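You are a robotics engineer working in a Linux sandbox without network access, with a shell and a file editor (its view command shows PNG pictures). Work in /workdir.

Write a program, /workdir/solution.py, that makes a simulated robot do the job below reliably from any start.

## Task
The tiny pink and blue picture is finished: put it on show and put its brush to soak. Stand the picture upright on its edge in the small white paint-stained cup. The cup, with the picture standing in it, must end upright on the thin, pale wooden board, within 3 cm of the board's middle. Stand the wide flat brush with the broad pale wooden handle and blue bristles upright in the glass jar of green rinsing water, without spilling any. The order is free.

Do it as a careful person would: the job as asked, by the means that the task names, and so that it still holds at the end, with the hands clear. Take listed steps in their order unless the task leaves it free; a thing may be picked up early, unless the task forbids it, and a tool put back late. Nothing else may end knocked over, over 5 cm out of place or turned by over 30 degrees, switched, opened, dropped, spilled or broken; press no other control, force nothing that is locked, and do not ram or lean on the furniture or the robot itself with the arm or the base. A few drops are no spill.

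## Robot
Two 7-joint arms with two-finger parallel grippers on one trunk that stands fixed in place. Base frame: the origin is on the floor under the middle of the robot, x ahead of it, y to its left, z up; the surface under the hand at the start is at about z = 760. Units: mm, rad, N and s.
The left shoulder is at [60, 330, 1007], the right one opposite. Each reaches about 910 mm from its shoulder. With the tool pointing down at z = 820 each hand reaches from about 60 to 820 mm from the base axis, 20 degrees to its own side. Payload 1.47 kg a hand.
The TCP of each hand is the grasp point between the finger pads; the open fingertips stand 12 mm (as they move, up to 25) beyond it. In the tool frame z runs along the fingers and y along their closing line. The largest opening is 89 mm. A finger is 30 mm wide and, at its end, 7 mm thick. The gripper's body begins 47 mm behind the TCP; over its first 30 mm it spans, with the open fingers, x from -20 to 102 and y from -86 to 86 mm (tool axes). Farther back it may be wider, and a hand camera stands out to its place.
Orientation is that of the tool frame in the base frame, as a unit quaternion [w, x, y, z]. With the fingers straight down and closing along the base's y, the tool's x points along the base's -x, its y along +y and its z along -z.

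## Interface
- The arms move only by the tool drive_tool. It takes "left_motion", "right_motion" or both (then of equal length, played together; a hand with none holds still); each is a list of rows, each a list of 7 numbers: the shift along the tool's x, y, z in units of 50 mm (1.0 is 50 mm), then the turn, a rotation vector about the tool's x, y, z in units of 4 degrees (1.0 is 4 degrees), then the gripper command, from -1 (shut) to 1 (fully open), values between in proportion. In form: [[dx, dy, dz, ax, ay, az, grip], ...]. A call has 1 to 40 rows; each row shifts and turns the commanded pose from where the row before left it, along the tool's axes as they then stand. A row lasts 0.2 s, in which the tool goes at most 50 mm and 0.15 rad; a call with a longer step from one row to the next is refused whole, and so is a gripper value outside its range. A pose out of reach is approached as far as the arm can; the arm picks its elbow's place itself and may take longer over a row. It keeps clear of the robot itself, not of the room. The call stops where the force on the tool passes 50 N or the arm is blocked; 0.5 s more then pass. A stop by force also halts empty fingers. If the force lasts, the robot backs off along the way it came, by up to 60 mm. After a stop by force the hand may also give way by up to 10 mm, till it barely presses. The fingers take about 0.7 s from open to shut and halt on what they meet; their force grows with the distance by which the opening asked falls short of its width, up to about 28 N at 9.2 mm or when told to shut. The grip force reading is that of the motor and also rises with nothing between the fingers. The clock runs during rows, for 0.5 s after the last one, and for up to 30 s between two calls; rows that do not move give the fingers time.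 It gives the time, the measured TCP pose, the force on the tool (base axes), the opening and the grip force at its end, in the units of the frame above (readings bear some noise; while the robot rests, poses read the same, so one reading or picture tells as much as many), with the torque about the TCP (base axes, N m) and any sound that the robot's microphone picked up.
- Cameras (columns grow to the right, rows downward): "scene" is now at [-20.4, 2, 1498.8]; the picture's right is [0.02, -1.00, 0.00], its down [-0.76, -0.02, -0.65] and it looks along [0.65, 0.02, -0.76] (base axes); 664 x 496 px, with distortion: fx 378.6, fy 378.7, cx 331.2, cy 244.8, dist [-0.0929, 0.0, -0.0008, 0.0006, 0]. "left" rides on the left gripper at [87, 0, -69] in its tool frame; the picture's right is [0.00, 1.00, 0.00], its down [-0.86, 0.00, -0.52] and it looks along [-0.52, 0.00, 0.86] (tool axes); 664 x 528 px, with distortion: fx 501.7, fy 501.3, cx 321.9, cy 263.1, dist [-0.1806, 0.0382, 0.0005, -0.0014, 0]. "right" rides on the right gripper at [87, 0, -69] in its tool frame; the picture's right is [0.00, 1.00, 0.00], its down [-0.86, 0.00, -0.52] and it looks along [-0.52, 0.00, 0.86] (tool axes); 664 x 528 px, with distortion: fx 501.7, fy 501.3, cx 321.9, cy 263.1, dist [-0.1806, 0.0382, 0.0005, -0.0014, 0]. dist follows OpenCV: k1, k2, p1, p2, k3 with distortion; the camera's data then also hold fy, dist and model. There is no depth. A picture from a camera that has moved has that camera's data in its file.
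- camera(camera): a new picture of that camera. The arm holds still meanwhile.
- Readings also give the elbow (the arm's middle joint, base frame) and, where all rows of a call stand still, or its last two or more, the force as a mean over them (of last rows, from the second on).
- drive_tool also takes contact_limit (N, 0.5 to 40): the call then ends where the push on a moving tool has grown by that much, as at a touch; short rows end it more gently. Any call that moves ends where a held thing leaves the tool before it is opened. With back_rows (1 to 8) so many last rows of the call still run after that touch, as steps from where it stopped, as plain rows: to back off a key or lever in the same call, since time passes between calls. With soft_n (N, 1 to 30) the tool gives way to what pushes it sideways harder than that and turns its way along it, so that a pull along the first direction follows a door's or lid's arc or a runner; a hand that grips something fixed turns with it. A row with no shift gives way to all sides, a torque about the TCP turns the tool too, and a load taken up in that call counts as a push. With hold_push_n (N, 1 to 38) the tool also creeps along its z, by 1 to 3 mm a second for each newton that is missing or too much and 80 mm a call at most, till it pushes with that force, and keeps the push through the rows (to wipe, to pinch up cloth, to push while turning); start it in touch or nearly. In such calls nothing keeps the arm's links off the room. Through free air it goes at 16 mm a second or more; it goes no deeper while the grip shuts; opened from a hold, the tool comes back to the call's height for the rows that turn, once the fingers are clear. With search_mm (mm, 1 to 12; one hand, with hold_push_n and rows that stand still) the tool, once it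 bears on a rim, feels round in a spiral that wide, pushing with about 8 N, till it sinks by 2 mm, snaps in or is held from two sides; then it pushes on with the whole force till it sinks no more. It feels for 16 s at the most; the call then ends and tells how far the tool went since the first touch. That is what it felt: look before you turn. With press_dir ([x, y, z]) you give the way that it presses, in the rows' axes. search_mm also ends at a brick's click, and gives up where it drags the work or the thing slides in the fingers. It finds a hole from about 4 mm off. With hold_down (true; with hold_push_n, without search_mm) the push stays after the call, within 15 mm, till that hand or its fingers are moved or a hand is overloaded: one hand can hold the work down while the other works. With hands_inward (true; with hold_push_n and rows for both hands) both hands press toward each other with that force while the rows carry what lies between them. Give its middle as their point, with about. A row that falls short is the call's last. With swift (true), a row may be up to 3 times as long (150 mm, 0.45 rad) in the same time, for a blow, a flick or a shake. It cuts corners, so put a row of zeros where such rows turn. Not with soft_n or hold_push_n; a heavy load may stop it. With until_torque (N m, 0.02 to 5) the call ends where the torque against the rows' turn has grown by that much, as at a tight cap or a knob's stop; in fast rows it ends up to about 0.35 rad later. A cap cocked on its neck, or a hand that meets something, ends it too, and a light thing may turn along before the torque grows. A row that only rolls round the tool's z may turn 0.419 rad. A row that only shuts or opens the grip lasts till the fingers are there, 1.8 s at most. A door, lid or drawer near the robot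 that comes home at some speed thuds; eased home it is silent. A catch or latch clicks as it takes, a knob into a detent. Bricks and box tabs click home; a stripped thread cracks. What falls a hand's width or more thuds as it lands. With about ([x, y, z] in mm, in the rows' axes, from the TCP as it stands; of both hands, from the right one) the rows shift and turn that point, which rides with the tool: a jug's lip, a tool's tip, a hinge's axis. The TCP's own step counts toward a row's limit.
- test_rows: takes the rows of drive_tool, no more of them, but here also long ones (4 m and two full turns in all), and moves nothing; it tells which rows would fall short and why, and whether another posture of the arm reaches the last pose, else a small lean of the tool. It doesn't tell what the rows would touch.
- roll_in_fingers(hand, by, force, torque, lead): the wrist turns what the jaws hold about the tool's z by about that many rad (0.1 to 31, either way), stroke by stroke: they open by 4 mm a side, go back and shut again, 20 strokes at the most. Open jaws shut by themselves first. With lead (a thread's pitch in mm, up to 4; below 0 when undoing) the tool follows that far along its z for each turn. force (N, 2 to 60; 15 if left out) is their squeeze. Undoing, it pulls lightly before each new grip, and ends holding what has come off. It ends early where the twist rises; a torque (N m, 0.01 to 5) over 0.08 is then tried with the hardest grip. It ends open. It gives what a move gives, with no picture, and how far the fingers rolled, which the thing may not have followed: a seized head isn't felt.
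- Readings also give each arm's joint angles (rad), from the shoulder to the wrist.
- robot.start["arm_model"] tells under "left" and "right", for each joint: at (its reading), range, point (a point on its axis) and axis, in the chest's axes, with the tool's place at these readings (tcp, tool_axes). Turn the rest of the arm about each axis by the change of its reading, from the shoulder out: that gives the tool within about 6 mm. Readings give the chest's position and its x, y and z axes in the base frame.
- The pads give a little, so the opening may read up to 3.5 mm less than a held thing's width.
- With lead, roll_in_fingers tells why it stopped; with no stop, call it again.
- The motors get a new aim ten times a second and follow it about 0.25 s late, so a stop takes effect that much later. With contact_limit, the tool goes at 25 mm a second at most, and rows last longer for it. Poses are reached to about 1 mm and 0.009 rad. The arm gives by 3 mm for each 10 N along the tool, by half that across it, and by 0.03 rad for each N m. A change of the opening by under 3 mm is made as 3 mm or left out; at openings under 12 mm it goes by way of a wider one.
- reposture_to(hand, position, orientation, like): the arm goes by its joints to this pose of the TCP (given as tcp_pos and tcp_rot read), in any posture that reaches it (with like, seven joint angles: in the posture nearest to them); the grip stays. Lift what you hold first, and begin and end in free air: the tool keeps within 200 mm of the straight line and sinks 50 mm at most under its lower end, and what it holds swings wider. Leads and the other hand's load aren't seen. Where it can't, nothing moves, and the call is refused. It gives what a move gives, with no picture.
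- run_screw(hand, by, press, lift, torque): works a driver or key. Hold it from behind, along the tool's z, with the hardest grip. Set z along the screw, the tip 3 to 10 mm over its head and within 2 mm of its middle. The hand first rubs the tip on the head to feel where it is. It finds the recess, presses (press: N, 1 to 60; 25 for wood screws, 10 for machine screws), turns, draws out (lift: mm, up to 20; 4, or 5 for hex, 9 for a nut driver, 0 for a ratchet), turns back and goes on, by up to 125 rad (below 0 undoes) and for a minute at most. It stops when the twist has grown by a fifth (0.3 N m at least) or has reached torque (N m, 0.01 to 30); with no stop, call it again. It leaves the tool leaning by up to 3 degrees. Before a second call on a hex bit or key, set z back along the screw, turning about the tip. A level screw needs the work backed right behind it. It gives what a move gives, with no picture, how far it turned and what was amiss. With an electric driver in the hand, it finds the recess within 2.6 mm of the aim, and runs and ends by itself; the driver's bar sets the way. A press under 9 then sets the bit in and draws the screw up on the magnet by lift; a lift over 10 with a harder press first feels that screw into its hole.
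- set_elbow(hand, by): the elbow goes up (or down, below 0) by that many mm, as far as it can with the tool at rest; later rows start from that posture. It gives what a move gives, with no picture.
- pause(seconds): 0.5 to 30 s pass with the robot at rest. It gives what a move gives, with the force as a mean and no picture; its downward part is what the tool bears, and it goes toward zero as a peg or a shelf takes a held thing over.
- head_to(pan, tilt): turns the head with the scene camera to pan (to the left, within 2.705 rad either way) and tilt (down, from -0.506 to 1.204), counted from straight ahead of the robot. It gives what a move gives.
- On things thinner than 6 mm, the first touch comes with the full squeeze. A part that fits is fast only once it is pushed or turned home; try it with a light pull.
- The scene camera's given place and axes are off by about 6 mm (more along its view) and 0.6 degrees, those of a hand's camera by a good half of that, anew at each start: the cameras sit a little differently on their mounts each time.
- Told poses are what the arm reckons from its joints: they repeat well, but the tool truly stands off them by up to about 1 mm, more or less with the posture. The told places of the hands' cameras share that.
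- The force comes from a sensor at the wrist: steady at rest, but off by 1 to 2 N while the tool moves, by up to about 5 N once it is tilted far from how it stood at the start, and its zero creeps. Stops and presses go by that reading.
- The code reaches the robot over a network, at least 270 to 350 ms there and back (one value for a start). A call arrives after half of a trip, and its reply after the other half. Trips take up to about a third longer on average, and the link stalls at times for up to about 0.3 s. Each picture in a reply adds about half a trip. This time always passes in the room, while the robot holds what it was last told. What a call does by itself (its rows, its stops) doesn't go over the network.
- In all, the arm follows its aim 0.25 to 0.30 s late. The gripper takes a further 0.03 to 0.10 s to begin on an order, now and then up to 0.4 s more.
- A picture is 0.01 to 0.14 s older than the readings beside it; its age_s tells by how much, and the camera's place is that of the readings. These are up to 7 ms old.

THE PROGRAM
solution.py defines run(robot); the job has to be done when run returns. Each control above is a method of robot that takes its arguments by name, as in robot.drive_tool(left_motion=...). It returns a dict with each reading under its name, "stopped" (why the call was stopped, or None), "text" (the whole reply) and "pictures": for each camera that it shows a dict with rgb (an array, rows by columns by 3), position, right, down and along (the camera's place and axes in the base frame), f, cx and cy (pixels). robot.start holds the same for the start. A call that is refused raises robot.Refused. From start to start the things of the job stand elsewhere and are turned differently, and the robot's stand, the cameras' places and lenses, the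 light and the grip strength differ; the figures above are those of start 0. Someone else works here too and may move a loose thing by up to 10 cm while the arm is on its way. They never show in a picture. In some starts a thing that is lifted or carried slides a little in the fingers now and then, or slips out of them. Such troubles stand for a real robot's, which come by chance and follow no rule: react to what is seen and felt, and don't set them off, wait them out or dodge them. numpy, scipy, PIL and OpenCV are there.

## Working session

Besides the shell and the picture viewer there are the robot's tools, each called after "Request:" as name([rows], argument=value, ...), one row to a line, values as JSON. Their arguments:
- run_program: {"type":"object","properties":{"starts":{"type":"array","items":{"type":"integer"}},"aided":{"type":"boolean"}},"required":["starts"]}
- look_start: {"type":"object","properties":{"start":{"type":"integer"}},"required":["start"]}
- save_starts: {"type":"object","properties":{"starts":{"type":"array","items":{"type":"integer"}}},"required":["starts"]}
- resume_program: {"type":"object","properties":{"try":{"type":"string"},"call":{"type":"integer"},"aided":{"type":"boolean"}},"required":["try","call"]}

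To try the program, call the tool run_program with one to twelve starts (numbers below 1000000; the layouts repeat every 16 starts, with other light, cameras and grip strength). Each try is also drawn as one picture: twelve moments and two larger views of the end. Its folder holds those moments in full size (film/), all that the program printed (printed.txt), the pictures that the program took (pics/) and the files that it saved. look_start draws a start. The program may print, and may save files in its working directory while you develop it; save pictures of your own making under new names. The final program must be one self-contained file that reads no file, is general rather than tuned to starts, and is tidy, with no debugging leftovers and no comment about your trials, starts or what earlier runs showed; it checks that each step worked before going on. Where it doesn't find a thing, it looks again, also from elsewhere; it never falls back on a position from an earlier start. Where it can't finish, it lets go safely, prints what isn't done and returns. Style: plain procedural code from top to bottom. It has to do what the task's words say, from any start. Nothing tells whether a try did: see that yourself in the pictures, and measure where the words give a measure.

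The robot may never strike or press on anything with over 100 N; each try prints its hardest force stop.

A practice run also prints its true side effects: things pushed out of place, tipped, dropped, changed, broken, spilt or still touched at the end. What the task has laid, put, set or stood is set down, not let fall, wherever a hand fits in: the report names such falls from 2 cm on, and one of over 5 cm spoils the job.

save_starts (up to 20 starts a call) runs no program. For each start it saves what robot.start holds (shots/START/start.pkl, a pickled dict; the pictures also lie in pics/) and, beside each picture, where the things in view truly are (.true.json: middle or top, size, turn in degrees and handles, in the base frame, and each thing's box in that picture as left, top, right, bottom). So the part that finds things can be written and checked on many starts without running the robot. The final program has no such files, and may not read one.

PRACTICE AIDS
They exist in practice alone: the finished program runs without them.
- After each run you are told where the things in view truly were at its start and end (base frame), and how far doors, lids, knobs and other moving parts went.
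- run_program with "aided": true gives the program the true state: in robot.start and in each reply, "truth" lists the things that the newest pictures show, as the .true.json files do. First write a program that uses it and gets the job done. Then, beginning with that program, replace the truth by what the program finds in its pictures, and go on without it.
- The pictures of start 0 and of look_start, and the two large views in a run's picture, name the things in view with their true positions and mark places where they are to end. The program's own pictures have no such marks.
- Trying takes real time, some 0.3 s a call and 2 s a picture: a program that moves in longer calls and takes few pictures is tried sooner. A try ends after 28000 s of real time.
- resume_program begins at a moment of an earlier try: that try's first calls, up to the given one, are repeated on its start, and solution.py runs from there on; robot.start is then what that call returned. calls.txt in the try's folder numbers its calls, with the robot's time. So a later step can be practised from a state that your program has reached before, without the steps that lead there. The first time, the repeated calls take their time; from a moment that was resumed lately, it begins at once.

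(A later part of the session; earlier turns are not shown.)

View /workdir/dev/scenes0.png

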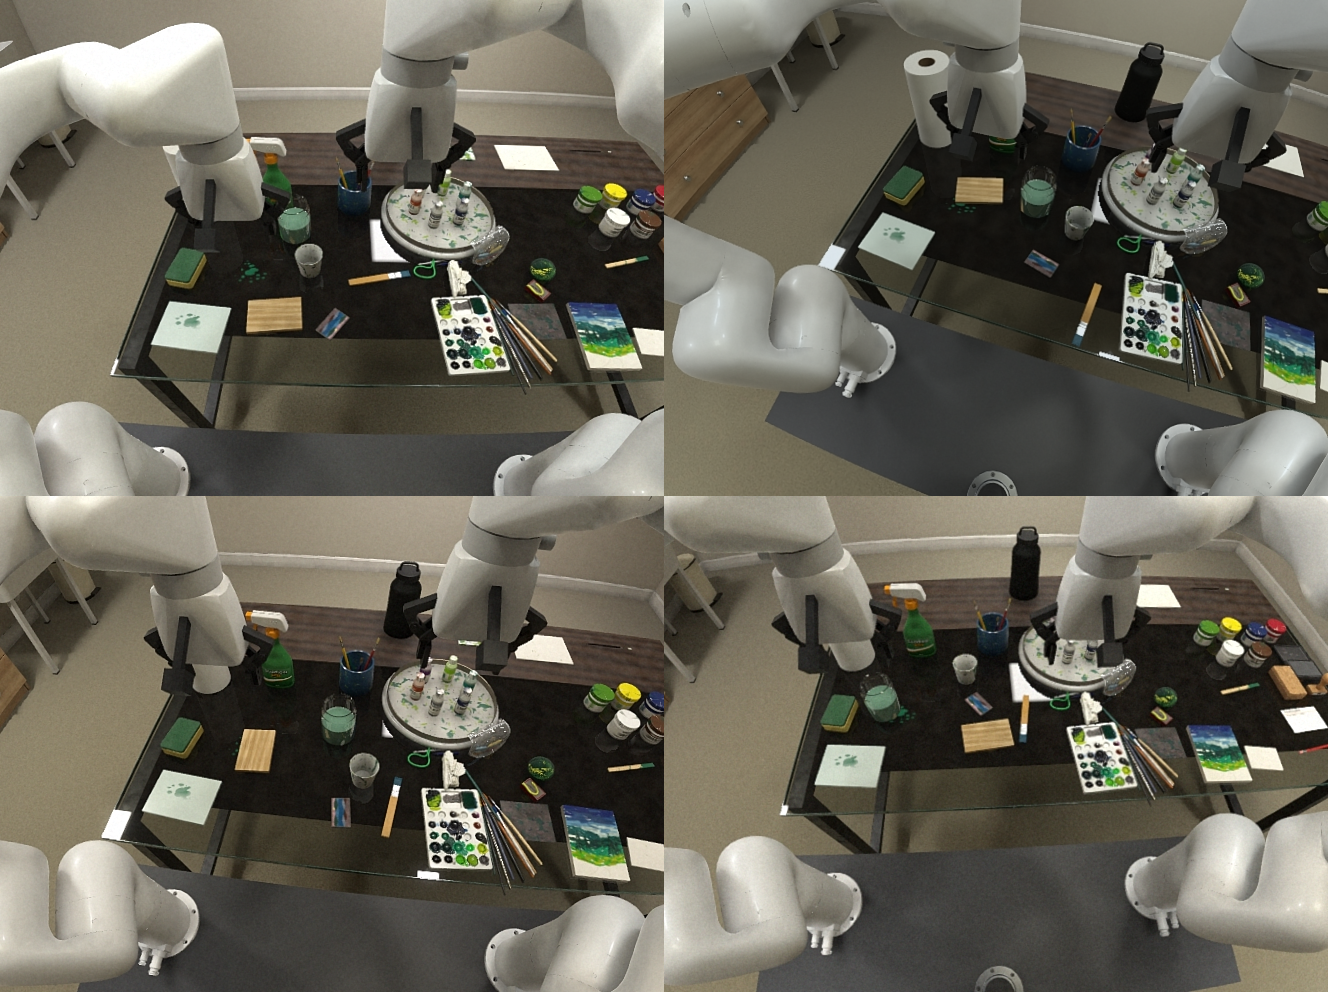

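View /workdir/dev/scenes2.png

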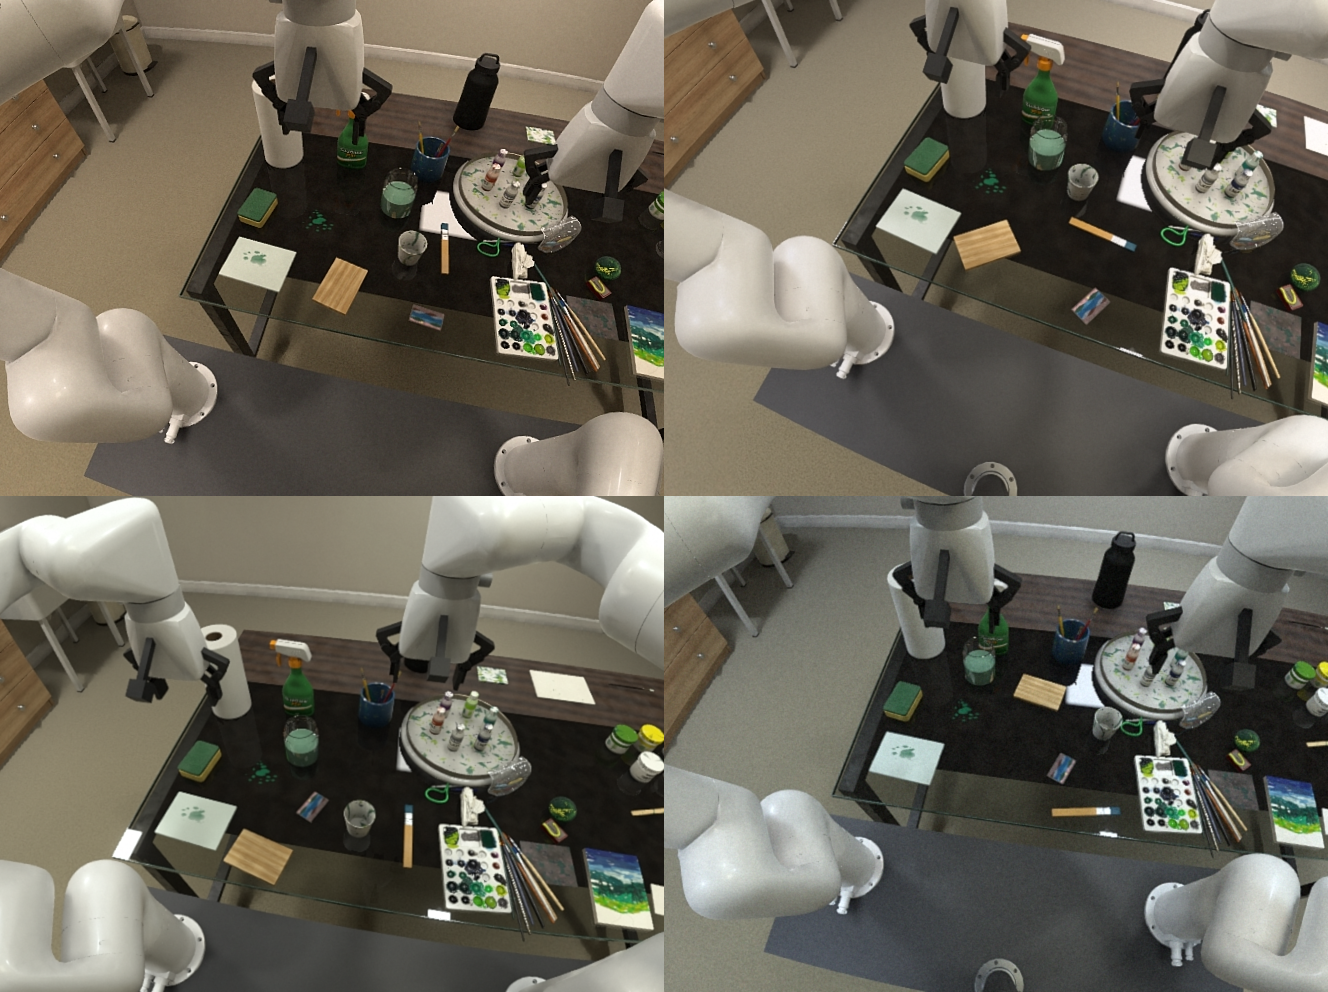

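```bash
cd /workdir; cat > dev/crops.py <<'E'
import json,sys
from PIL import Image
def crops(name,out,sz=220,n=24):
    L=[]
    for s in range(16):
        for c in ['left','right']:
            for t in json.load(open(f'shots/{s}/pics/000_{c}.true.json'))['things']:
                if t['name']==name and 'box' in t:
                    b=t['box']
                    if b[0]<2 or b[1]<2 or b[2]>661 or b[3]>525: continue
                    im=Image.open(f'shots/{s}/pics/000_{c}.png')
                    cx,cy=(b[0]+b[2])/2,(b[1]+b[3])/2; r=max(b[2]-b[0],b[3]-b[1])/2+8
                    L.append(im.crop((int(cx-r),int(cy-r),int(cx+r),int(cy+r))).resize((sz,sz),Image.BICUBIC))
    L=L[:n]
    W=Image.new('RGB',(sz*6,sz*((len(L)+5)//6)))
    for i,im in enumerate(L): W.paste(im,((i%6)*sz,(i//6)*sz))
    W.save(out)
crops('acrylic picture tile','dev/c_tile.png')
crops('white mixing cup','dev/c_cup.png',n=18)
crops('rinsing jar','dev/c_jar.png',n=18)
crops('flat wash brush','dev/c_brush.png',n=18)
E
python3 dev/crops.py
```

```text
(no output)
```

View /workdir/dev/c_tile.png

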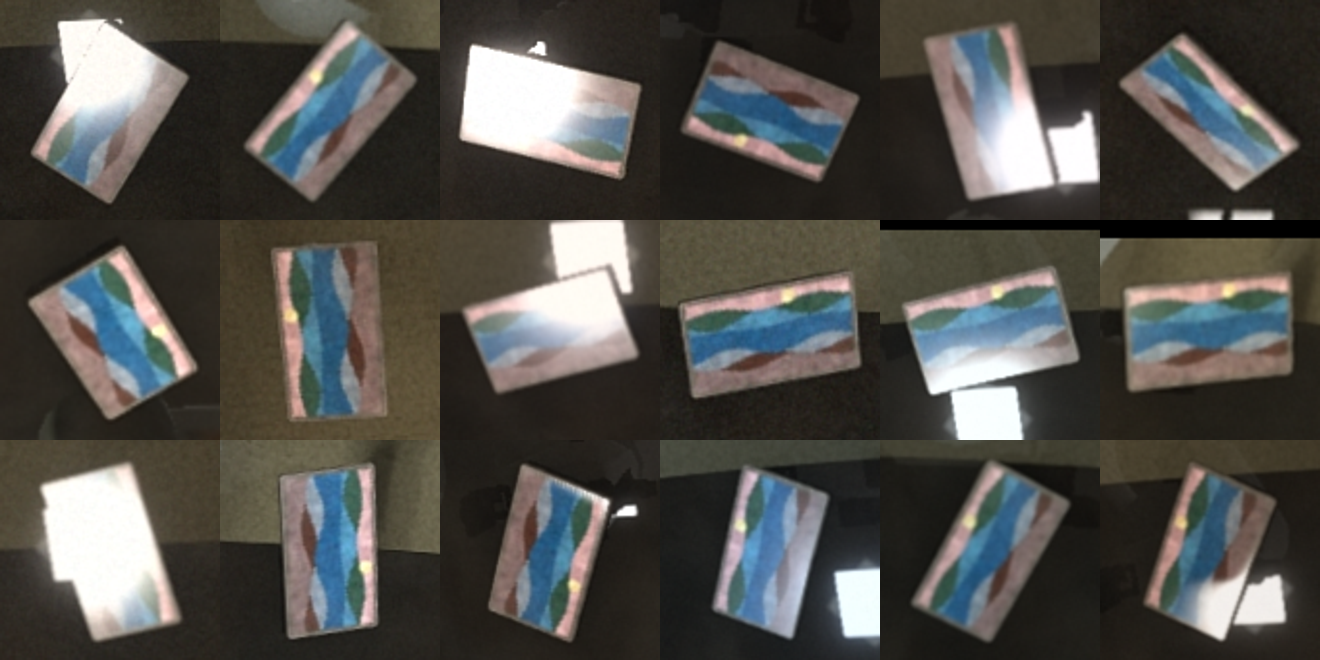

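View /workdir/dev/c_cup.png

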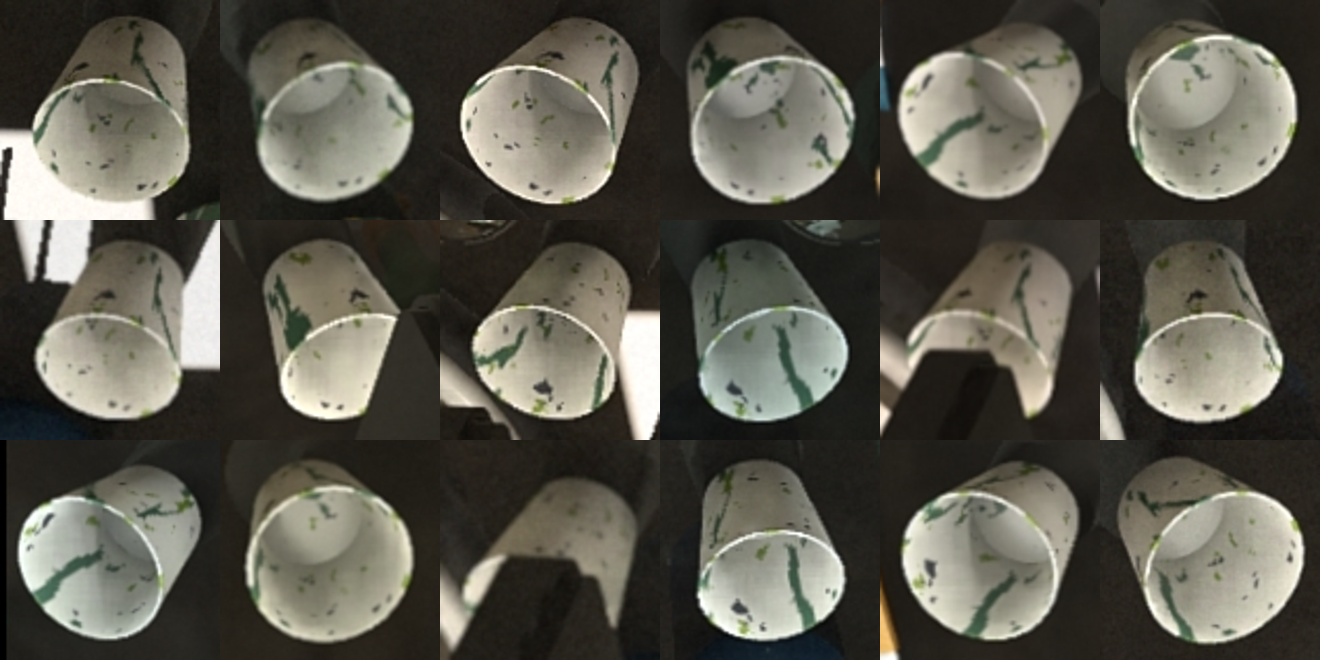

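View /workdir/dev/c_jar.png

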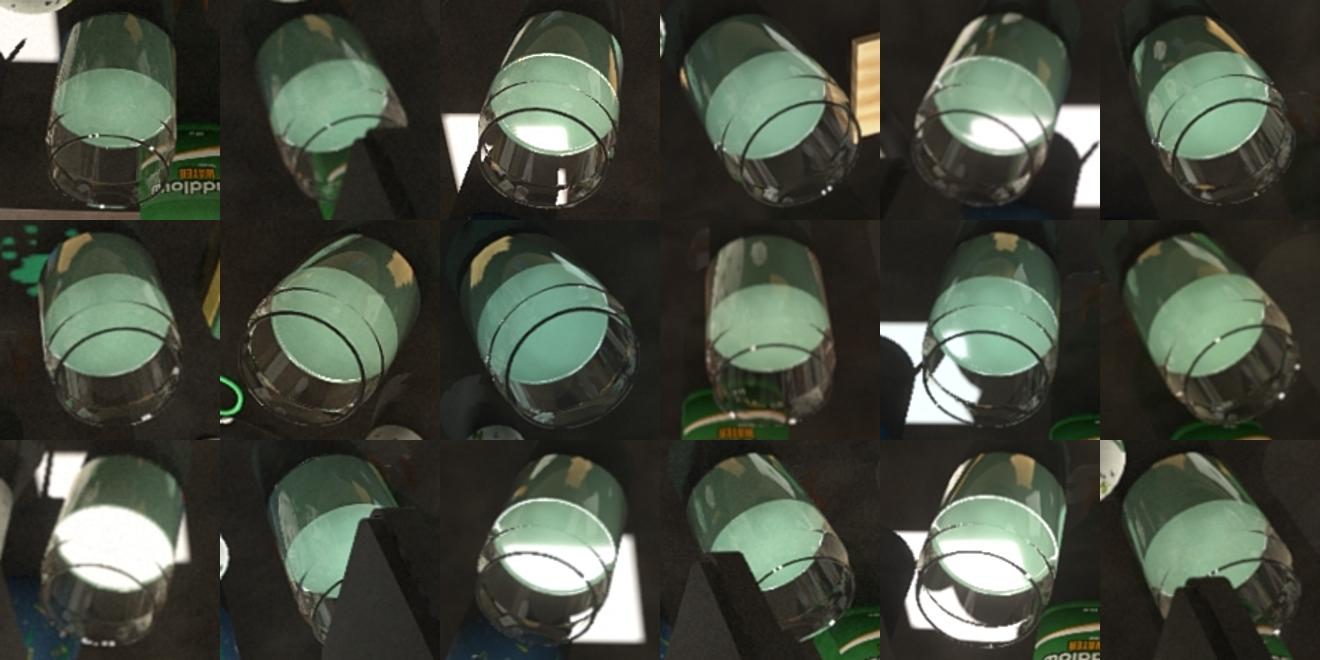

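View /workdir/dev/c_brush.png

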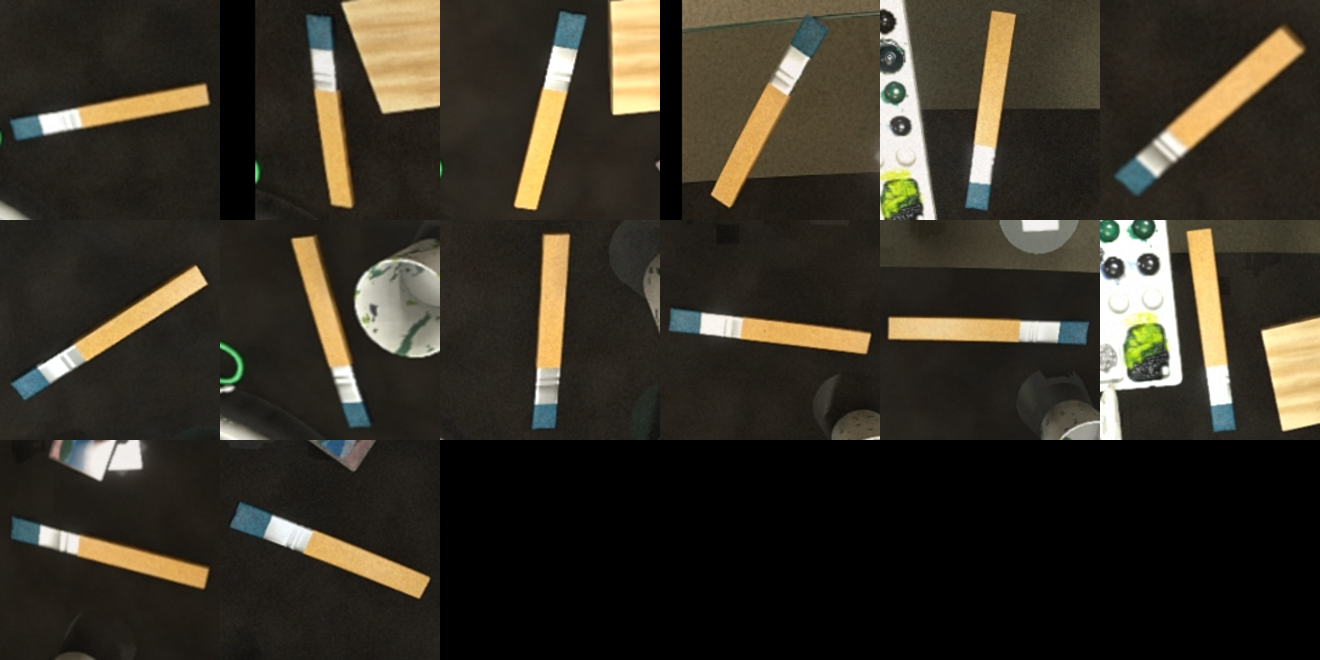

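```bash
cd /workdir; cat > dev/common.py <<'E'
import json,pickle,numpy as np,cv2
def project(pic,P):
    P=np.asarray(P,float); d=P-np.asarray(pic['position'])
    z=d@np.asarray(pic['along']); x=d@np.asarray(pic['right'])/z; y=d@np.asarray(pic['down'])/z
    k1,k2,p1,p2,k3=pic['dist']; r2=x*x+y*y; g=1+r2*(k1+r2*(k2+r2*k3))
    u=x*g+2*p1*x*y+p2*(r2+2*x*x); v=y*g+p1*(r2+2*y*y)+2*p2*x*y
    return np.stack([pic['f']*u+pic['cx'],pic['fy']*v+pic['cy']],-1)
def rect(pic,c,z,half,res,yaw=0):
    n=int(half/res); a=(np.arange(-n,n+1))*res
    U,V=np.meshgrid(a,-a); cs,sn=np.cos(yaw),np.sin(yaw)
    P=np.stack([c[0]+U*cs-V*sn,c[1]+U*sn+V*cs,np.full_like(U,z)],-1)
    uv=project(pic,P).astype(np.float32)
    return cv2.remap(pic['rgb'],uv[...,0],uv[...,1],cv2.INTER_CUBIC)
def shot(s):
    st=pickle.load(open(f'/workdir/shots/{s}/start.pkl','rb'))
    T={}
    for c in ['scene','left','right']:
        for t in json.load(open(f'/workdir/shots/{s}/pics/000_{c}.true.json'))['things']: T[t['name']]=t
    return st,T
def grid(im,res,step=10):
    im=im.copy(); n=im.shape[0]//2
    for k in range(-20,21):
        p=int(round(n+k*step/res))
        for j in range(-20,21):
            q=int(round(n+j*step/res))
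            if 0<=p<im.shape[0] and 0<=q<im.shape[0]: cv2.circle(im,(p,q),1,(255,0,0),-1)
    return im
def save(name,rgb): cv2.imwrite(name,cv2.cvtColor(rgb,cv2.COLOR_RGB2BGR))
E
cat > dev/m1.py <<'E'
import sys; sys.path.insert(0,'dev')
from common import *
rows=[]
r=[]
for s,c in [(0,'right'),(3,'right'),(7,'right')]:
    st,T=shot(s); t=T['acrylic picture tile']
    r.append(grid(rect(st['pictures'][c],t['centre'],764,55,0.25,np.radians(t['yaw'])),0.25))
rows.append(np.hstack(r)); r=[]
for s,c,z in [(2,'right',820),(2,'right',760),(1,'right',820)]:
    st,T=shot(s); t=T['white mixing cup']
    r.append(grid(rect(st['pictures'][c],t['centre'],z,55,0.25,np.radians(t['yaw'])),0.25))
rows.append(np.hstack(r)); r=[]
for s,c,z in [(4,'right',865),(4,'right',815),(4,'right',760)]:
    st,T=shot(s); t=T['rinsing jar']
    r.append(grid(rect(st['pictures'][c],t['centre'],z,55,0.25,0),0.25))
rows.append(np.hstack(r))
save('dev/m1.png',np.vstack(rows))
E
python3 dev/m1.py
```

```text
(no output)
```

View /workdir/dev/m1.png

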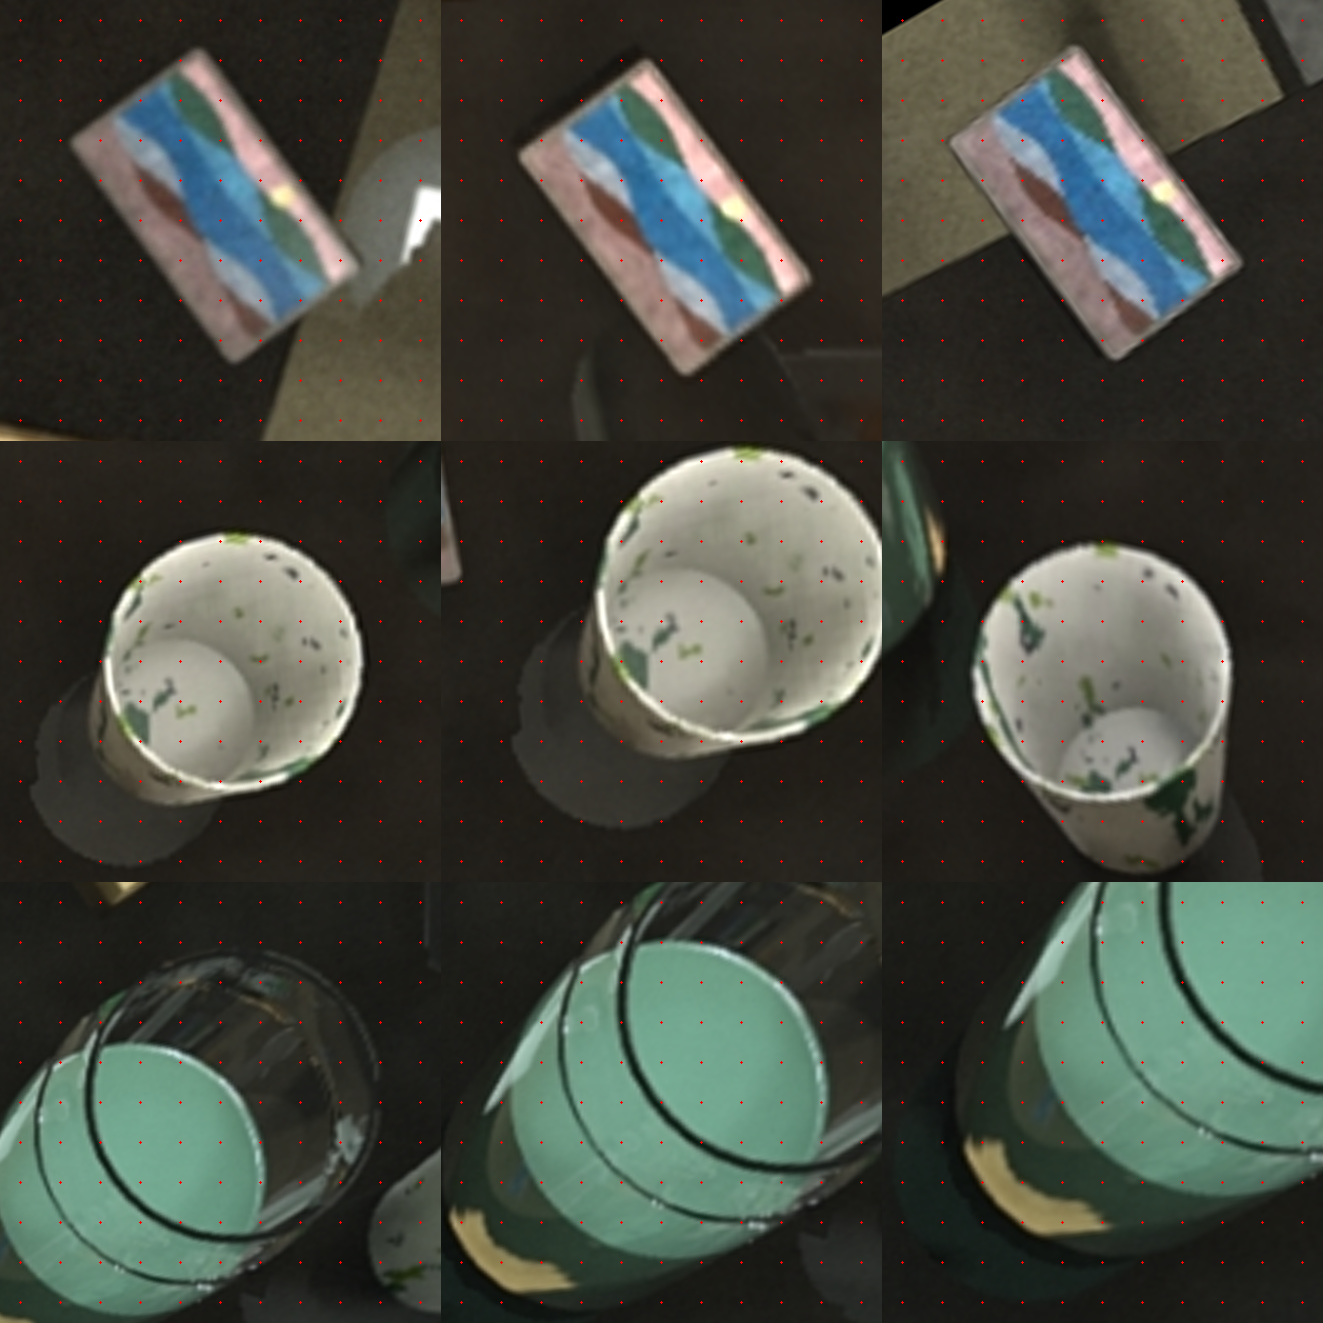

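```bash
cd /workdir; cat > dev/kin.py <<'E'
import pickle,numpy as np
from scipy.spatial.transform import Rotation as Rot
st=pickle.load(open('/workdir/shots/0/start.pkl','rb'))
M=st['arm_model']; CH=np.array(st['chest position'])
def fk(h,q):
    m=M[h]; R=np.eye(3); t=np.zeros(3); pts=[]; axs=[]
    for i in range(7):
        p=np.array(m['point'][i]); a=np.array(m['axis'][i]); a=a/np.linalg.norm(a)
        pts.append(R@p+t+CH); axs.append(R@a)
        Ri=Rot.from_rotvec(a*(q[i]-m['at'][i])).as_matrix()
        t=R@(p-Ri@p)+t; R=R@Ri
    return R@np.array(m['tcp'])+t+CH, R@np.array(m['tool_axes']).T, np.array(pts), np.array(axs)
def ik(h,p,R,q0,it=200):
    q=np.array(q0,float); rg=np.array(M[h]['range'])
    for _ in range(it):
        P,Q,pts,axs=fk(h,q)
        e=np.r_[(p-P)/300,Rot.from_matrix(R@Q.T).as_rotvec()]
        if np.linalg.norm(e)<1e-4: break
        J=np.vstack([np.cross(axs,P-pts).T/300,axs.T])
        dq=J.T@np.linalg.solve(J@J.T+1e-3*np.eye(6),e)
        q=np.clip(q+dq*min(1,0.2/np.abs(dq).max()),rg[:,0],rg[:,1])
    return q,np.linalg.norm(e)
def frame(x,z):
    x=np.array(x,float);z=np.array(z,float);z/=np.linalg.norm(z);x-=z*(x@z);x/=np.linalg.norm(x)
    return np.column_stack([x,np.cross(z,x),z])
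if __name__=='__main__':
    np.set_printoptions(precision=2,suppress=True)
    s=2**-.5
    for X in (300,350,420):
      for h,sg in (('right',1),('left',-1)):
        z=(0,sg*s,-s)
        for nm,x in (('cam low',(0,-sg*s,-s)),('cam up',(0,sg*s,s)),('cam far',(1,0,0)),('cam near',(-1,0,0))):
            best=None
            for q7 in (-2.5,0,2.5):
                q0=np.array(M[h]['at']); q0[6]=q7
                q,e=ik(h,np.array([X,-sg*20,900.]),frame(x,z),q0)
                c=e*100+abs(q[4])+abs(q[2])
                if best is None or c<best[0]: best=(c,q,e)
            _,q,e=best
            print(X,h,nm,q,round(e,3),'elbow',fk(h,q)[2][3].round(),'wrist',fk(h,q)[2][5].round())
E
python3 dev/kin.py
cat > solution.py <<'E'
import numpy as np, time, pickle
from scipy.spatial.transform import Rotation as Rot
def frame(x,z):
    x=np.array(x,float);z=np.array(z,float);z/=np.linalg.norm(z);x-=z*(x@z);x/=np.linalg.norm(x)
    return np.column_stack([x,np.cross(z,x),z])
def down(yaw): return frame((np.cos(yaw),np.sin(yaw),0),(0,0,-1))
S={}
def pose(h):
    r=S['r']; q=r[h+'_tcp_rot']
    return np.array(r[h+'_tcp_pos']),Rot.from_quat([q[1],q[2],q[3],q[0]]).as_matrix()
def rows(h,p,R,w,step=30,turn=0.12,n=None):
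    p0,R0=pose(h); rv=Rot.from_matrix(R0.T@R).as_rotvec()
    n=n or int(max(1,np.ceil(np.linalg.norm(p-p0)/step),np.ceil(np.linalg.norm(rv)/turn)))
    out=[]
    for i in range(n):
        Ri=R0@Rot.from_rotvec(rv*i/n).as_matrix()
        out.append([*(Ri.T@(p-p0)/n/50),*(np.degrees(rv)/n/4),w/44.5-1])
    return out
def move(robot,h,p,R,w,step=30,**k):
    p=np.array(p,float); t=time.time()
    r=robot.drive_tool(**{h+'_motion':[[float(v) for v in row] for row in rows(h,p,R,w,step)]},**k); S['r']=r
    P,Q=pose(h)
    print(h,'to',p.round(1),'err',(P-p).round(1),np.degrees(Rot.from_matrix(Q@R.T).as_rotvec()).round(2),'w',r[h+'_width'],'F',r[h+'_contact_force'],'q',r[h+'_joint angles'],'stop',r['stopped'],'clk',r['clock'],list(r.get('pictures',{})),round(time.time()-t,1))
    return r
def run(robot):
    S['r']=robot.start
    print([a for a in dir(robot) if not a.startswith('_')])
    r=move(robot,'right',(420,-80,900),down(np.pi),89)
    print(r['text']); print(list(r))
    for w in (89,56,40,16,4):
        move(robot,'right',(420,-80,795),down(np.pi),w)
        move(robot,'right',(420,-80,795),down(np.pi),w)
        r=move(robot,'right',(420,-80,765),down(np.pi),w,step=1.5,contact_limit=3)
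        if w==89: print(r['text'])
    move(robot,'right',(420,-80,950),down(np.pi),89)
    s=2**-.5
    A=frame((0,-s,-s),(0,s,-s)); pa=np.array([350,-10,920.])
    print(robot.test_rows(right_motion=rows('right',pa,A,40)))
    move(robot,'right',pa,A,40)
    B=frame((-1,0,0),(0,-s,-s))
    for d in (110,70,55,44):
        pb=pa+A@np.array([-d,0,20.])
        move(robot,'left',pb,B,24)
    for c in ('scene','left','right'): 
        r=robot.camera(camera=c)
    print(r['text'])
E
```

```text
300 right cam low [ 0.61 -0.36  0.12  2.77  1.38  0.6   1.15] 0.0 elbow [  11. -357. 1300.] wrist [ 231. -173. 1096.]
300 right cam up [ 0.71 -0.36  0.04  2.77  1.37  0.57 -1.98] 0.0 elbow [  17. -364. 1300.] wrist [ 230. -173. 1096.]
300 right cam far [ 1.71 -0.68 -1.04  2.9   0.32  0.12  0.31] 0.0 elbow [ 127. -486. 1251.] wrist [ 228. -211. 1058.]
300 right cam near [ 1.75 -0.74 -1.19  2.9  -0.1   0.11 -2.53] 0.0 elbow [ 140. -502. 1237.] wrist [ 238. -225. 1044.]
300 left cam low [ 1.7  -0.67 -1.01  2.89  0.42  0.13  1.81] 0.0 elbow [ 124.  482. 1255.] wrist [ 226.  207. 1062.]
300 left cam up [ 1.73 -0.72 -1.13  2.9   0.05  0.11 -1.07] 0.0 elbow [ 135.  496. 1242.] wrist [ 233.  220. 1049.]
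300 left cam far [ 1.54 -0.52 -0.76  2.83  0.97  0.24 -0.16] 0.0 elbow [  92.  445. 1280.] wrist [ 225.  186. 1083.]
300 left cam near [ 1.67 -0.63 -0.95  2.88  0.59  0.15 -3.02] 0.0 elbow [ 117.  474. 1261.] wrist [ 225.  201. 1068.]
350 right cam low [ 0.57 -0.21  0.05  2.64  1.31  0.65  1.11] 0.0 elbow [  49. -334. 1305.] wrist [ 282. -171. 1098.]
350 right cam up [ 0.64 -0.21 -0.01  2.64  1.3   0.64 -2.02] 0.0 elbow [  51. -337. 1305.] wrist [ 282. -171. 1098.]
350 right cam far [ 0.8  -0.22 -0.17  2.64  1.28  0.6  -0.44] 0.0 elbow [  57. -346. 1304.] wrist [ 281. -172. 1097.]
350 right cam near [ 1.86 -0.71 -1.32  2.76  0.02  0.17 -2.7 ] 0.0 elbow [ 160. -489. 1238.] wrist [ 281. -218. 1051.]
350 left cam low [ 0.95 -0.23 -0.32  2.64  1.25  0.57  1.14] 0.0 elbow [  63.  354. 1304.] wrist [ 281.  172. 1097.]
350 left cam up [ 1.84 -0.68 -1.28  2.76  0.16  0.18 -1.23] 0.0 elbow [ 155.  482. 1245.] wrist [ 278.  212. 1057.]
350 left cam far [ 1.89 -0.8  -1.42  2.75 -0.37  0.19  0.72] 0.0 elbow [ 173.  507. 1218.] wrist [ 293.  230. 1039.]
350 left cam near [ 1.8  -0.59 -1.18  2.74  0.51  0.21 -3.05] 0.0 elbow [ 141.  461. 1262.] wrist [ 274.  199. 1070.]
420 right cam low [ 0.51 -0.02 -0.01  2.43  1.23  0.72  1.1 ] 0.0 elbow [ 101. -308. 1301.] wrist [ 352. -170. 1099.]
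420 right cam up [ 0.55 -0.02 -0.05  2.43  1.23  0.72 -2.04] 0.0 elbow [ 101. -308. 1301.] wrist [ 352. -170. 1099.]
420 right cam far [ 0.66 -0.02 -0.15  2.43  1.23  0.72 -0.47] 0.0 elbow [ 101. -309. 1301.] wrist [ 352. -170. 1099.]
420 right cam near [ 0.57 -0.02 -0.07  2.43  1.23  0.72  2.67] 0.0 elbow [ 101. -308. 1301.] wrist [ 352. -170. 1099.]
420 left cam low [ 0.9  -0.02 -0.4   2.43  1.22  0.71  1.1 ] 0.0 elbow [ 102.  310. 1301.] wrist [ 352.  170. 1099.]
420 left cam up [ 0.99 -0.02 -0.49  2.43  1.22  0.71 -2.04] 0.0 elbow [ 102.  311. 1301.] wrist [ 352.  170. 1099.]
420 left cam far [ 2.05 -0.8  -1.57  2.53 -0.24  0.28  0.55] 0.0 elbow [ 202.  492. 1212.] wrist [ 355.  223. 1046.]
420 left cam near [ 1.05 -0.03 -0.55  2.43  1.22  0.71  2.68] 0.0 elbow [ 102.  311. 1301.] wrist [ 352.  170. 1099.]
```

Request:
run_program(starts=[0], aided=true)

```text
start 0: the program ran to its end; ended at 47 s after 26 calls; force stops 0; side effects: none; picture: runs/002_start0/film.png
truly, at the start (base frame, mm): acrylic picture tile middle [385.0, 21.0, 762.0], turned -163.0 degrees; white mixing cup middle [533.0, 79.0, 790.0], turned -37.0 degrees; birch plaque middle [403.0, 150.0, 764.0], turned -84.0 degrees; flat wash brush middle [509.0, -88.0, 763.0], turned -78.0 degrees; rinsing jar middle [653.0, 124.0, 812.0], turned 60.0 degrees; frosted mixing slab middle [370.0, 330.0, 763.0], turned -95.0 degrees; sponge middle [520.0, 380.0, 776.0]; slate bottle cap middle [662.0, -234.0, 857.0], turned -110.0 degrees; green yarn loop middle [535.0, -204.0, 765.0]; paint palette middle [364.0, -271.0, 765.0], turned -86.0 degrees; crumpled paper wad middle [497.0, -276.0, 780.0], turned -90.0 degrees
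truly, at the end (base frame, mm): acrylic picture tile middle [385.0, 21.0, 762.0], turned -163.0 degrees; white mixing cup middle [533.0, 79.0, 790.0], turned -37.0 degrees; birch plaque middle [403.0, 150.0, 764.0], turned -84.0 degrees; flat wash brush middle [509.0, -88.0, 763.0], turned -78.0 degrees; rinsing jar middle [653.0, 124.0, 812.0], turned 60.0 degrees; paint palette middle [364.0, -271.0, 765.0], turned -86.0 degrees; crumpled paper wad middle [497.0, -276.0, 780.0], turned -90.0 degrees; frosted mixing slab middle [370.0, 330.0, 763.0], turned -95.0 degrees; green round brush middle [363.0, -338.0, 763.0], turned 4.0 degrees; teal filbert brush middle [459.0, -332.0, 766.0], turned 25.0 degrees; black detail brush middle [305.0, -351.0, 762.0], turned 8.0 degrees; slate blue brush middle [352.0, -360.0, 763.0], turned 14.0 degrees; silver shader brush middle [326.0, -357.0, 764.0], turned 12.0 degrees; slate bottle cap middle [662.0, -234.0, 857.0], turned -110.0 degrees; purple flat brush middle [728.0, -37.0, 838.0], turned -167.0 degrees; black rigger brush middle [354.0, -367.0, 769.0], turned 19.0 degrees
0, 765.0], 'corners': [[565.0, -224.0, 771.0], [535.0, -174.0, 763.0], [513.0, -188.0, 765.0], [523.0, -222.0, 763.0]], 'top_z': 771.0}, {'name': 'crumpled paper wad', 'centre': [497.0, -276.0, 780.0], 'size': [56.0, 103.0, 41.0], 'yaw': -90.0, 'tilt': 0, 'foot_top_z': [760.0, 801.0]}, {'name': 'paint palette', 'centre': [364.0, -271.0, 765.0], 'size': [127.0, 181.0, 10.0], 'yaw': -86.0, 'tilt': 0, 'foot_top_z': [760.0, 770.0]}, {'name': 'grey crochet hook', 'centre': [564.0, -253.0, 763.0], 'size': [140.0, 7.0, 7.0], 'yaw': 101.0, 'tilt': 0, 'foot_top_z': [760.0, 767.0]}, {'name': 'blue pencil', 'centre': [556.0, -263.0, 763.0], 'size': [65.0, 6.0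, 6.0], 'yaw': 98.0, 'tilt': 0, 'foot_top_z': [760.0, 766.0]}, {'name': 'slate bottle cap', 'centre': [662.0, -234.0, 857.0], 'size': [20.0, 20.0, 15.0], 'yaw': -110.0, 'tilt': 0, 'foot_top_z': [849.0, 864.0]}, {'name': 'slate paint bottle', 'centre': [662.0, -234.0, 821.0], 'size': [29.0, 29.0, 71.0], 'yaw': -110.0, 'tilt': 0, 'foot_top_z': [786.0, 857.0]}, {'name': 'teal filbert brush', 'centre': [459.0, -332.0, 766.0], 'size': [165.0, 7.0, 7.0], 'yaw': 25.0, 'tilt': 31, 'foot_top_z': [757.0, 776.0]}, {'name': 'rust bottle cap', 'centre': [712.0, -189.0, 857.0], 'size': [20.0, 20.0, 15.0], 'yaw': -170.0, 'tilt': 0, 'foot_top_z': [849.0, 864.0]}, {'name': 'green round brush', 'centre': [363.0, -338.0, 763.0], 'size': [190.0, 7.0, 7.0], 'yaw': 4.0, 'tilt': 0, 'foot_top_z': [759.0, 768.0]}, {'name': 'purple flat brush', 'centre': [728.0, -37.0, 838.0], 'size': [150.0, 7.0, 7.0], 'yaw': -167.0, 'tilt': 72, 'foot_top_z': [765.0, 910.0]}], 'pictures': {}}
right to [350. -10. 920.] err [ 6.7 -5.1  1.7] [-2.78  2.92 -7.04] w 39.7 F [0.0, -0.2, -0.2] q [2.098, -1.916, -1.353, 2.592, -1.581, 1.243, -3.061] stop None clk 38.7 [] 4.6
left to [350.   81.9 983.6] err [0.2 0.3 0.3] [-0.03  0.32 -0.13] w 23.7 F [-0.3, 0.6, 0.2] q [1.237, -0.759, -0.791, 2.719, 0.286, 0.614, -2.85] stop None clk 41.1 [] 2.6
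left to [350.   53.6 955.4] err [ 0.   0.2 -0.2] [-0.03 -0.3  -0.12] w 23.7 F [-0.2, 0.7, 0.1] q [1.457, -0.726, -0.942, 2.749, 0.222, 0.431, -2.803] stop None clk 42.4 [] 2.2
left to [350.   43.  944.7] err [ 1.2 -0.4  0.2] [0.33 0.15 0.06] w 23.7 F [-0.4, 0.3, 0.3] q [1.56, -0.714, -1.025, 2.742, 0.164, 0.377, -2.752] stop None clk 43.6 [] 1.3
left to [350.   35.3 937. ] err [-0.8 -0.4 -0.1] [-0.18  0.26  0.02] w 23.7 F [-0.1, 0.5, 0.2] q [1.618, -0.703, -1.066, 2.749, 0.183, 0.328, -2.772] stop None clk 44.8 [] 1.2
taken
```

```bash
cd /workdir; ls runs/002_start0 runs/002_start0/pics | head -70; cut -c1-420 runs/002_start0/printed.txt | grep -v "^left_\|^chest" | head -90; cut -c1-150 runs/002_start0/calls.txt | head -8
```

```text
runs/002_start0:
calls.txt
film
film.png
pics
printed.txt
solution.py

runs/002_start0/pics:
000_left.json
000_left.png
000_right.json
000_right.png
000_scene.json
000_scene.png
031_scene.json
031_scene.png
032_left.json
032_left.png
033_right.json
033_right.png
['Refused', 'start']
right to [420. -80. 900.] err [-0.3 -0.1 -0.6] [-0.11  0.23  0.  ] w 88.8 F [-0.1, -0.1, -0.1] q [0.571, -0.017, 0.037, 2.265, 0.0, 0.895, -2.534] stop None clk 2.7 [] 3.2
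clock: 2.7
right_tcp_pos: [419.7, -80.1, 899.4]
right_tcp_rot: [-0.002, 0.0, 1.0, -0.001]
right_contact_force: [-0.1, -0.1, -0.1]
right_torque: [0.01, -0.03, 0.0]
right_width: 88.8
right_grip_force: 0.1
right_joint angles: [0.571, -0.017, 0.037, 2.265, 0.0, 0.895, -2.534]
right_elbow: [98.9, -302.9, 1301.0]
right joints allow a turn about the tool's z of: [5.585, -0.524]
head pan, tilt: [0.024, 0.859]
['stopped', 'text', 'clock', 'left_tcp_pos', 'left_tcp_rot', 'left_contact_force', 'left_torque', 'left_width', 'left_grip_force', 'left_joint angles', 'left_elbow', 'right_tcp_pos', 'right_tcp_rot', 'right_contact_force', 'right_torque', 'right_width', 'right_grip_force', 'right_joint angles', 'right_elbow', "right joints allow a turn about the tool's z of", 'chest position', 'chest axes', 'head pan, tilt', 'truth',
right to [420. -80. 795.] err [ 0.   0.5 -0.2] [0. 0. 0.] w 88.8 F [-0.1, 0.1, 0.0] q [0.562, 0.195, 0.045, 2.36, -0.017, 0.586, -2.522] stop None clk 4.5 [] 2.2
right to [420. -80. 795.] err [0.1 0.4 0.1] [0. 0. 0.] w 88.8 F [-0.1, 0.0, 0.0] q [0.562, 0.195, 0.045, 2.36, -0.017, 0.586, -2.522] stop None clk 5.6 [] 1.2
right to [420. -80. 765.] err [0.6 0.1 7. ] [-0.11  0.    0.  ] w 88.8 F [-0.1, 0.0, 0.5] q [0.559, 0.257, 0.047, 2.363, -0.026, 0.522, -2.515] stop stopped in row 19 (right hand): the force on the tool changed by as much as was asked; the commanded pose now lies on the row's line, as far along as the tool got clk 10.4 [] 5.8
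clock: 10.4
right_tcp_pos: [420.6, -79.9, 772.0]
right_tcp_rot: [0.0, 0.0, 1.0, -0.001]
right_contact_force: [-0.1, 0.0, 0.5]
right_torque: [0.01, -0.02, 0.0]
right_width: 88.8
right_grip_force: 0.1
right_joint angles: [0.559, 0.257, 0.047, 2.363, -0.026, 0.522, -2.515]
right_elbow: [165.2, -261.9, 1277.0]
right joints allow a turn about the tool's z of: [6.283, -1.222]
head pan, tilt: [0.024, 0.859]
stopped in row 19 (right hand): the force on the tool changed by as much as was asked; the commanded pose now lies on the row's line, as far along as the tool got
right to [420. -80. 795.] err [-0.7 -0.4 -0.7] [0. 0. 0.] w 56.0 F [-0.1, -0.1, -0.1] q [0.552, 0.195, 0.054, 2.363, -0.021, 0.585, -2.52] stop None clk 11.4 [] 1.2
right to [420. -80. 795.] err [0.9 0.7 0.9] [0. 0. 0.] w 56.0 F [0.0, -0.2, -0.3] q [0.553, 0.195, 0.054, 2.356, -0.021, 0.59, -2.519] stop None clk 12.6 [] 2.1
right to [420. -80. 765.] err [ 0.8  0.7 16.4] [-0.11  0.    0.  ] w 56.0 F [-0.2, -0.2, 0.4] q [0.55, 0.234, 0.056, 2.36, -0.026, 0.55, -2.515] stop stopped in row 12 (right hand): the force on the tool changed by as much as was asked; the commanded pose now lies on the row's line, as far along as the tool got clk 15.8 [] 3.3
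right to [420. -80. 795.] err [ 0.  -0.3 -0.3] [ 0.46 -0.    0.  ] w 40.0 F [-0.1, -0.2, -0.2] q [0.541, 0.194, 0.063, 2.365, -0.01, 0.579, -2.531] stop None clk 17.4 [] 1.7
right to [420. -80. 795.] err [ 0.3 -0.3  0.8] [-0.11  0.    0.  ] w 40.0 F [-0.2, -0.2, -0.2] q [0.545, 0.194, 0.061, 2.36, -0.023, 0.588, -2.517] stop None clk 18.5 [] 2.1
right to [420. -80. 765.] err [-0.2  0.1 18.7] [-0.11  0.    0.  ] w 40.0 F [0.0, -0.2, 0.4] q [0.545, 0.225, 0.061, 2.363, -0.028, 0.555, -2.513] stop stopped in row 10 (right hand): the force on the tool changed by as much as was asked; the commanded pose now lies on the row's line, as far along as the tool got clk 21.4 [] 2.8
right to [420. -80. 795.] err [-0.3 -0.2 -0.4] [-0.   -0.23  0.  ] w 16.0 F [-0.2, -0.2, 0.0] q [0.541, 0.194, 0.065, 2.365, -0.026, 0.581, -2.515] stop None clk 23.0 [] 2.0
right to [420. -80. 795.] err [ 0.8 -0.2  0.7] [-0.   -0.23  0.  ] w 16.0 F [-0.3, -0.3, -0.1] q [0.541, 0.194, 0.065, 2.361, -0.026, 0.585, -2.517] stop None clk 24.3 [] 2.2
right to [420. -80. 765.] err [ 0.   0.  19.8] [-0.   -0.23  0.  ] w 16.0 F [0.0, -0.2, 0.6] q [0.539, 0.22, 0.066, 2.367, -0.03, 0.553, -2.512] stop stopped in row 9 (right hand): the force on the tool changed by as much as was asked; the commanded pose now lies on the row's line, as far along as the tool got clk 26.9 [] 2.7
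right to [420. -80. 795.] err [ 0.2 -0.2  0.3] [0.   0.34 0.  ] w 4.0 F [-0.1, -0.4, 0.1] q [0.534, 0.197, 0.072, 2.358, -0.019, 0.592, -2.524] stop None clk 28.0 [] 1.4
right to [420. -80. 795.] err [-0.4  0.7  0. ] [-0.   -0.23  0.  ] w 4.0 F [-0.1, -0.1, 0.0] q [0.538, 0.195, 0.07, 2.361, -0.028, 0.583, -2.512] stop None clk 29.1 [] 2.1
right to [420. -80. 765.] err [ 0.3  0.3 19.6] [-0.   -0.23  0.  ] w 4.0 F [-0.1, -0.1, 0.3] q [0.536, 0.223, 0.072, 2.363, -0.033, 0.553, -2.51] stop stopped in row 10 (right hand): the force on the tool changed by as much as was asked; the commanded pose now lies on the row's line, as far along as the tool got clk 32.0 [] 3.4
right to [420. -80. 950.] err [0.3 0.1 0. ] [0.11 0.34 0.11] w 88.8 F [-0.1, -0.1, -0.3] q [0.51, -0.08, 0.093, 2.18, 0.014, 1.047, -2.548] stop None clk 34.2 [] 2.2
{'stopped': None, 'text': 'right hand would fall short: row 15 (row 15: joint 7 at its end (1 is at the shoulder); short by 6.0 mm and 0.105 rad; another posture of the arm reaches the last pose)', 'right hand would fall short': 'row 15 (row 15: joint 7 at its end (1 is at the shoulder); short by 6.0 mm and 0.105 rad; another posture of the arm reaches the last pose)', 'truth': [{'name': 'acrylic picture tile', 'cent
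right to [350. -10. 920.] err [ 6.7 -5.1  1.7] [-2.78  2.92 -7.04] w 39.7 F [0.0, -0.2, -0.2] q [2.098, -1.916, -1.353, 2.592, -1.581, 1.243, -3.061] stop None clk 38.7 [] 4.6
left to [350.   81.9 983.6] err [0.2 0.3 0.3] [-0.03  0.32 -0.13] w 23.7 F [-0.3, 0.6, 0.2] q [1.237, -0.759, -0.791, 2.719, 0.286, 0.614, -2.85] stop None clk 41.1 [] 2.6
left to [350.   53.6 955.4] err [ 0.   0.2 -0.2] [-0.03 -0.3  -0.12] w 23.7 F [-0.2, 0.7, 0.1] q [1.457, -0.726, -0.942, 2.749, 0.222, 0.431, -2.803] stop None clk 42.4 [] 2.2
left to [350.   43.  944.7] err [ 1.2 -0.4  0.2] [0.33 0.15 0.06] w 23.7 F [-0.4, 0.3, 0.3] q [1.56, -0.714, -1.025, 2.742, 0.164, 0.377, -2.752] stop None clk 43.6 [] 1.3
left to [350.   35.3 937. ] err [-0.8 -0.4 -0.1] [-0.18  0.26  0.02] w 23.7 F [-0.1, 0.5, 0.2] q [1.618, -0.703, -1.066, 2.749, 0.183, 0.328, -2.772] stop None clk 44.8 [] 1.2
taken
1 2.7 s drive_tool
2 4.5 s drive_tool
3 5.6 s drive_tool
4 10.4 s drive_tool
5 11.4 s drive_tool
6 12.6 s drive_tool
7 15.8 s drive_tool
8 17.4 s drive_tool
```

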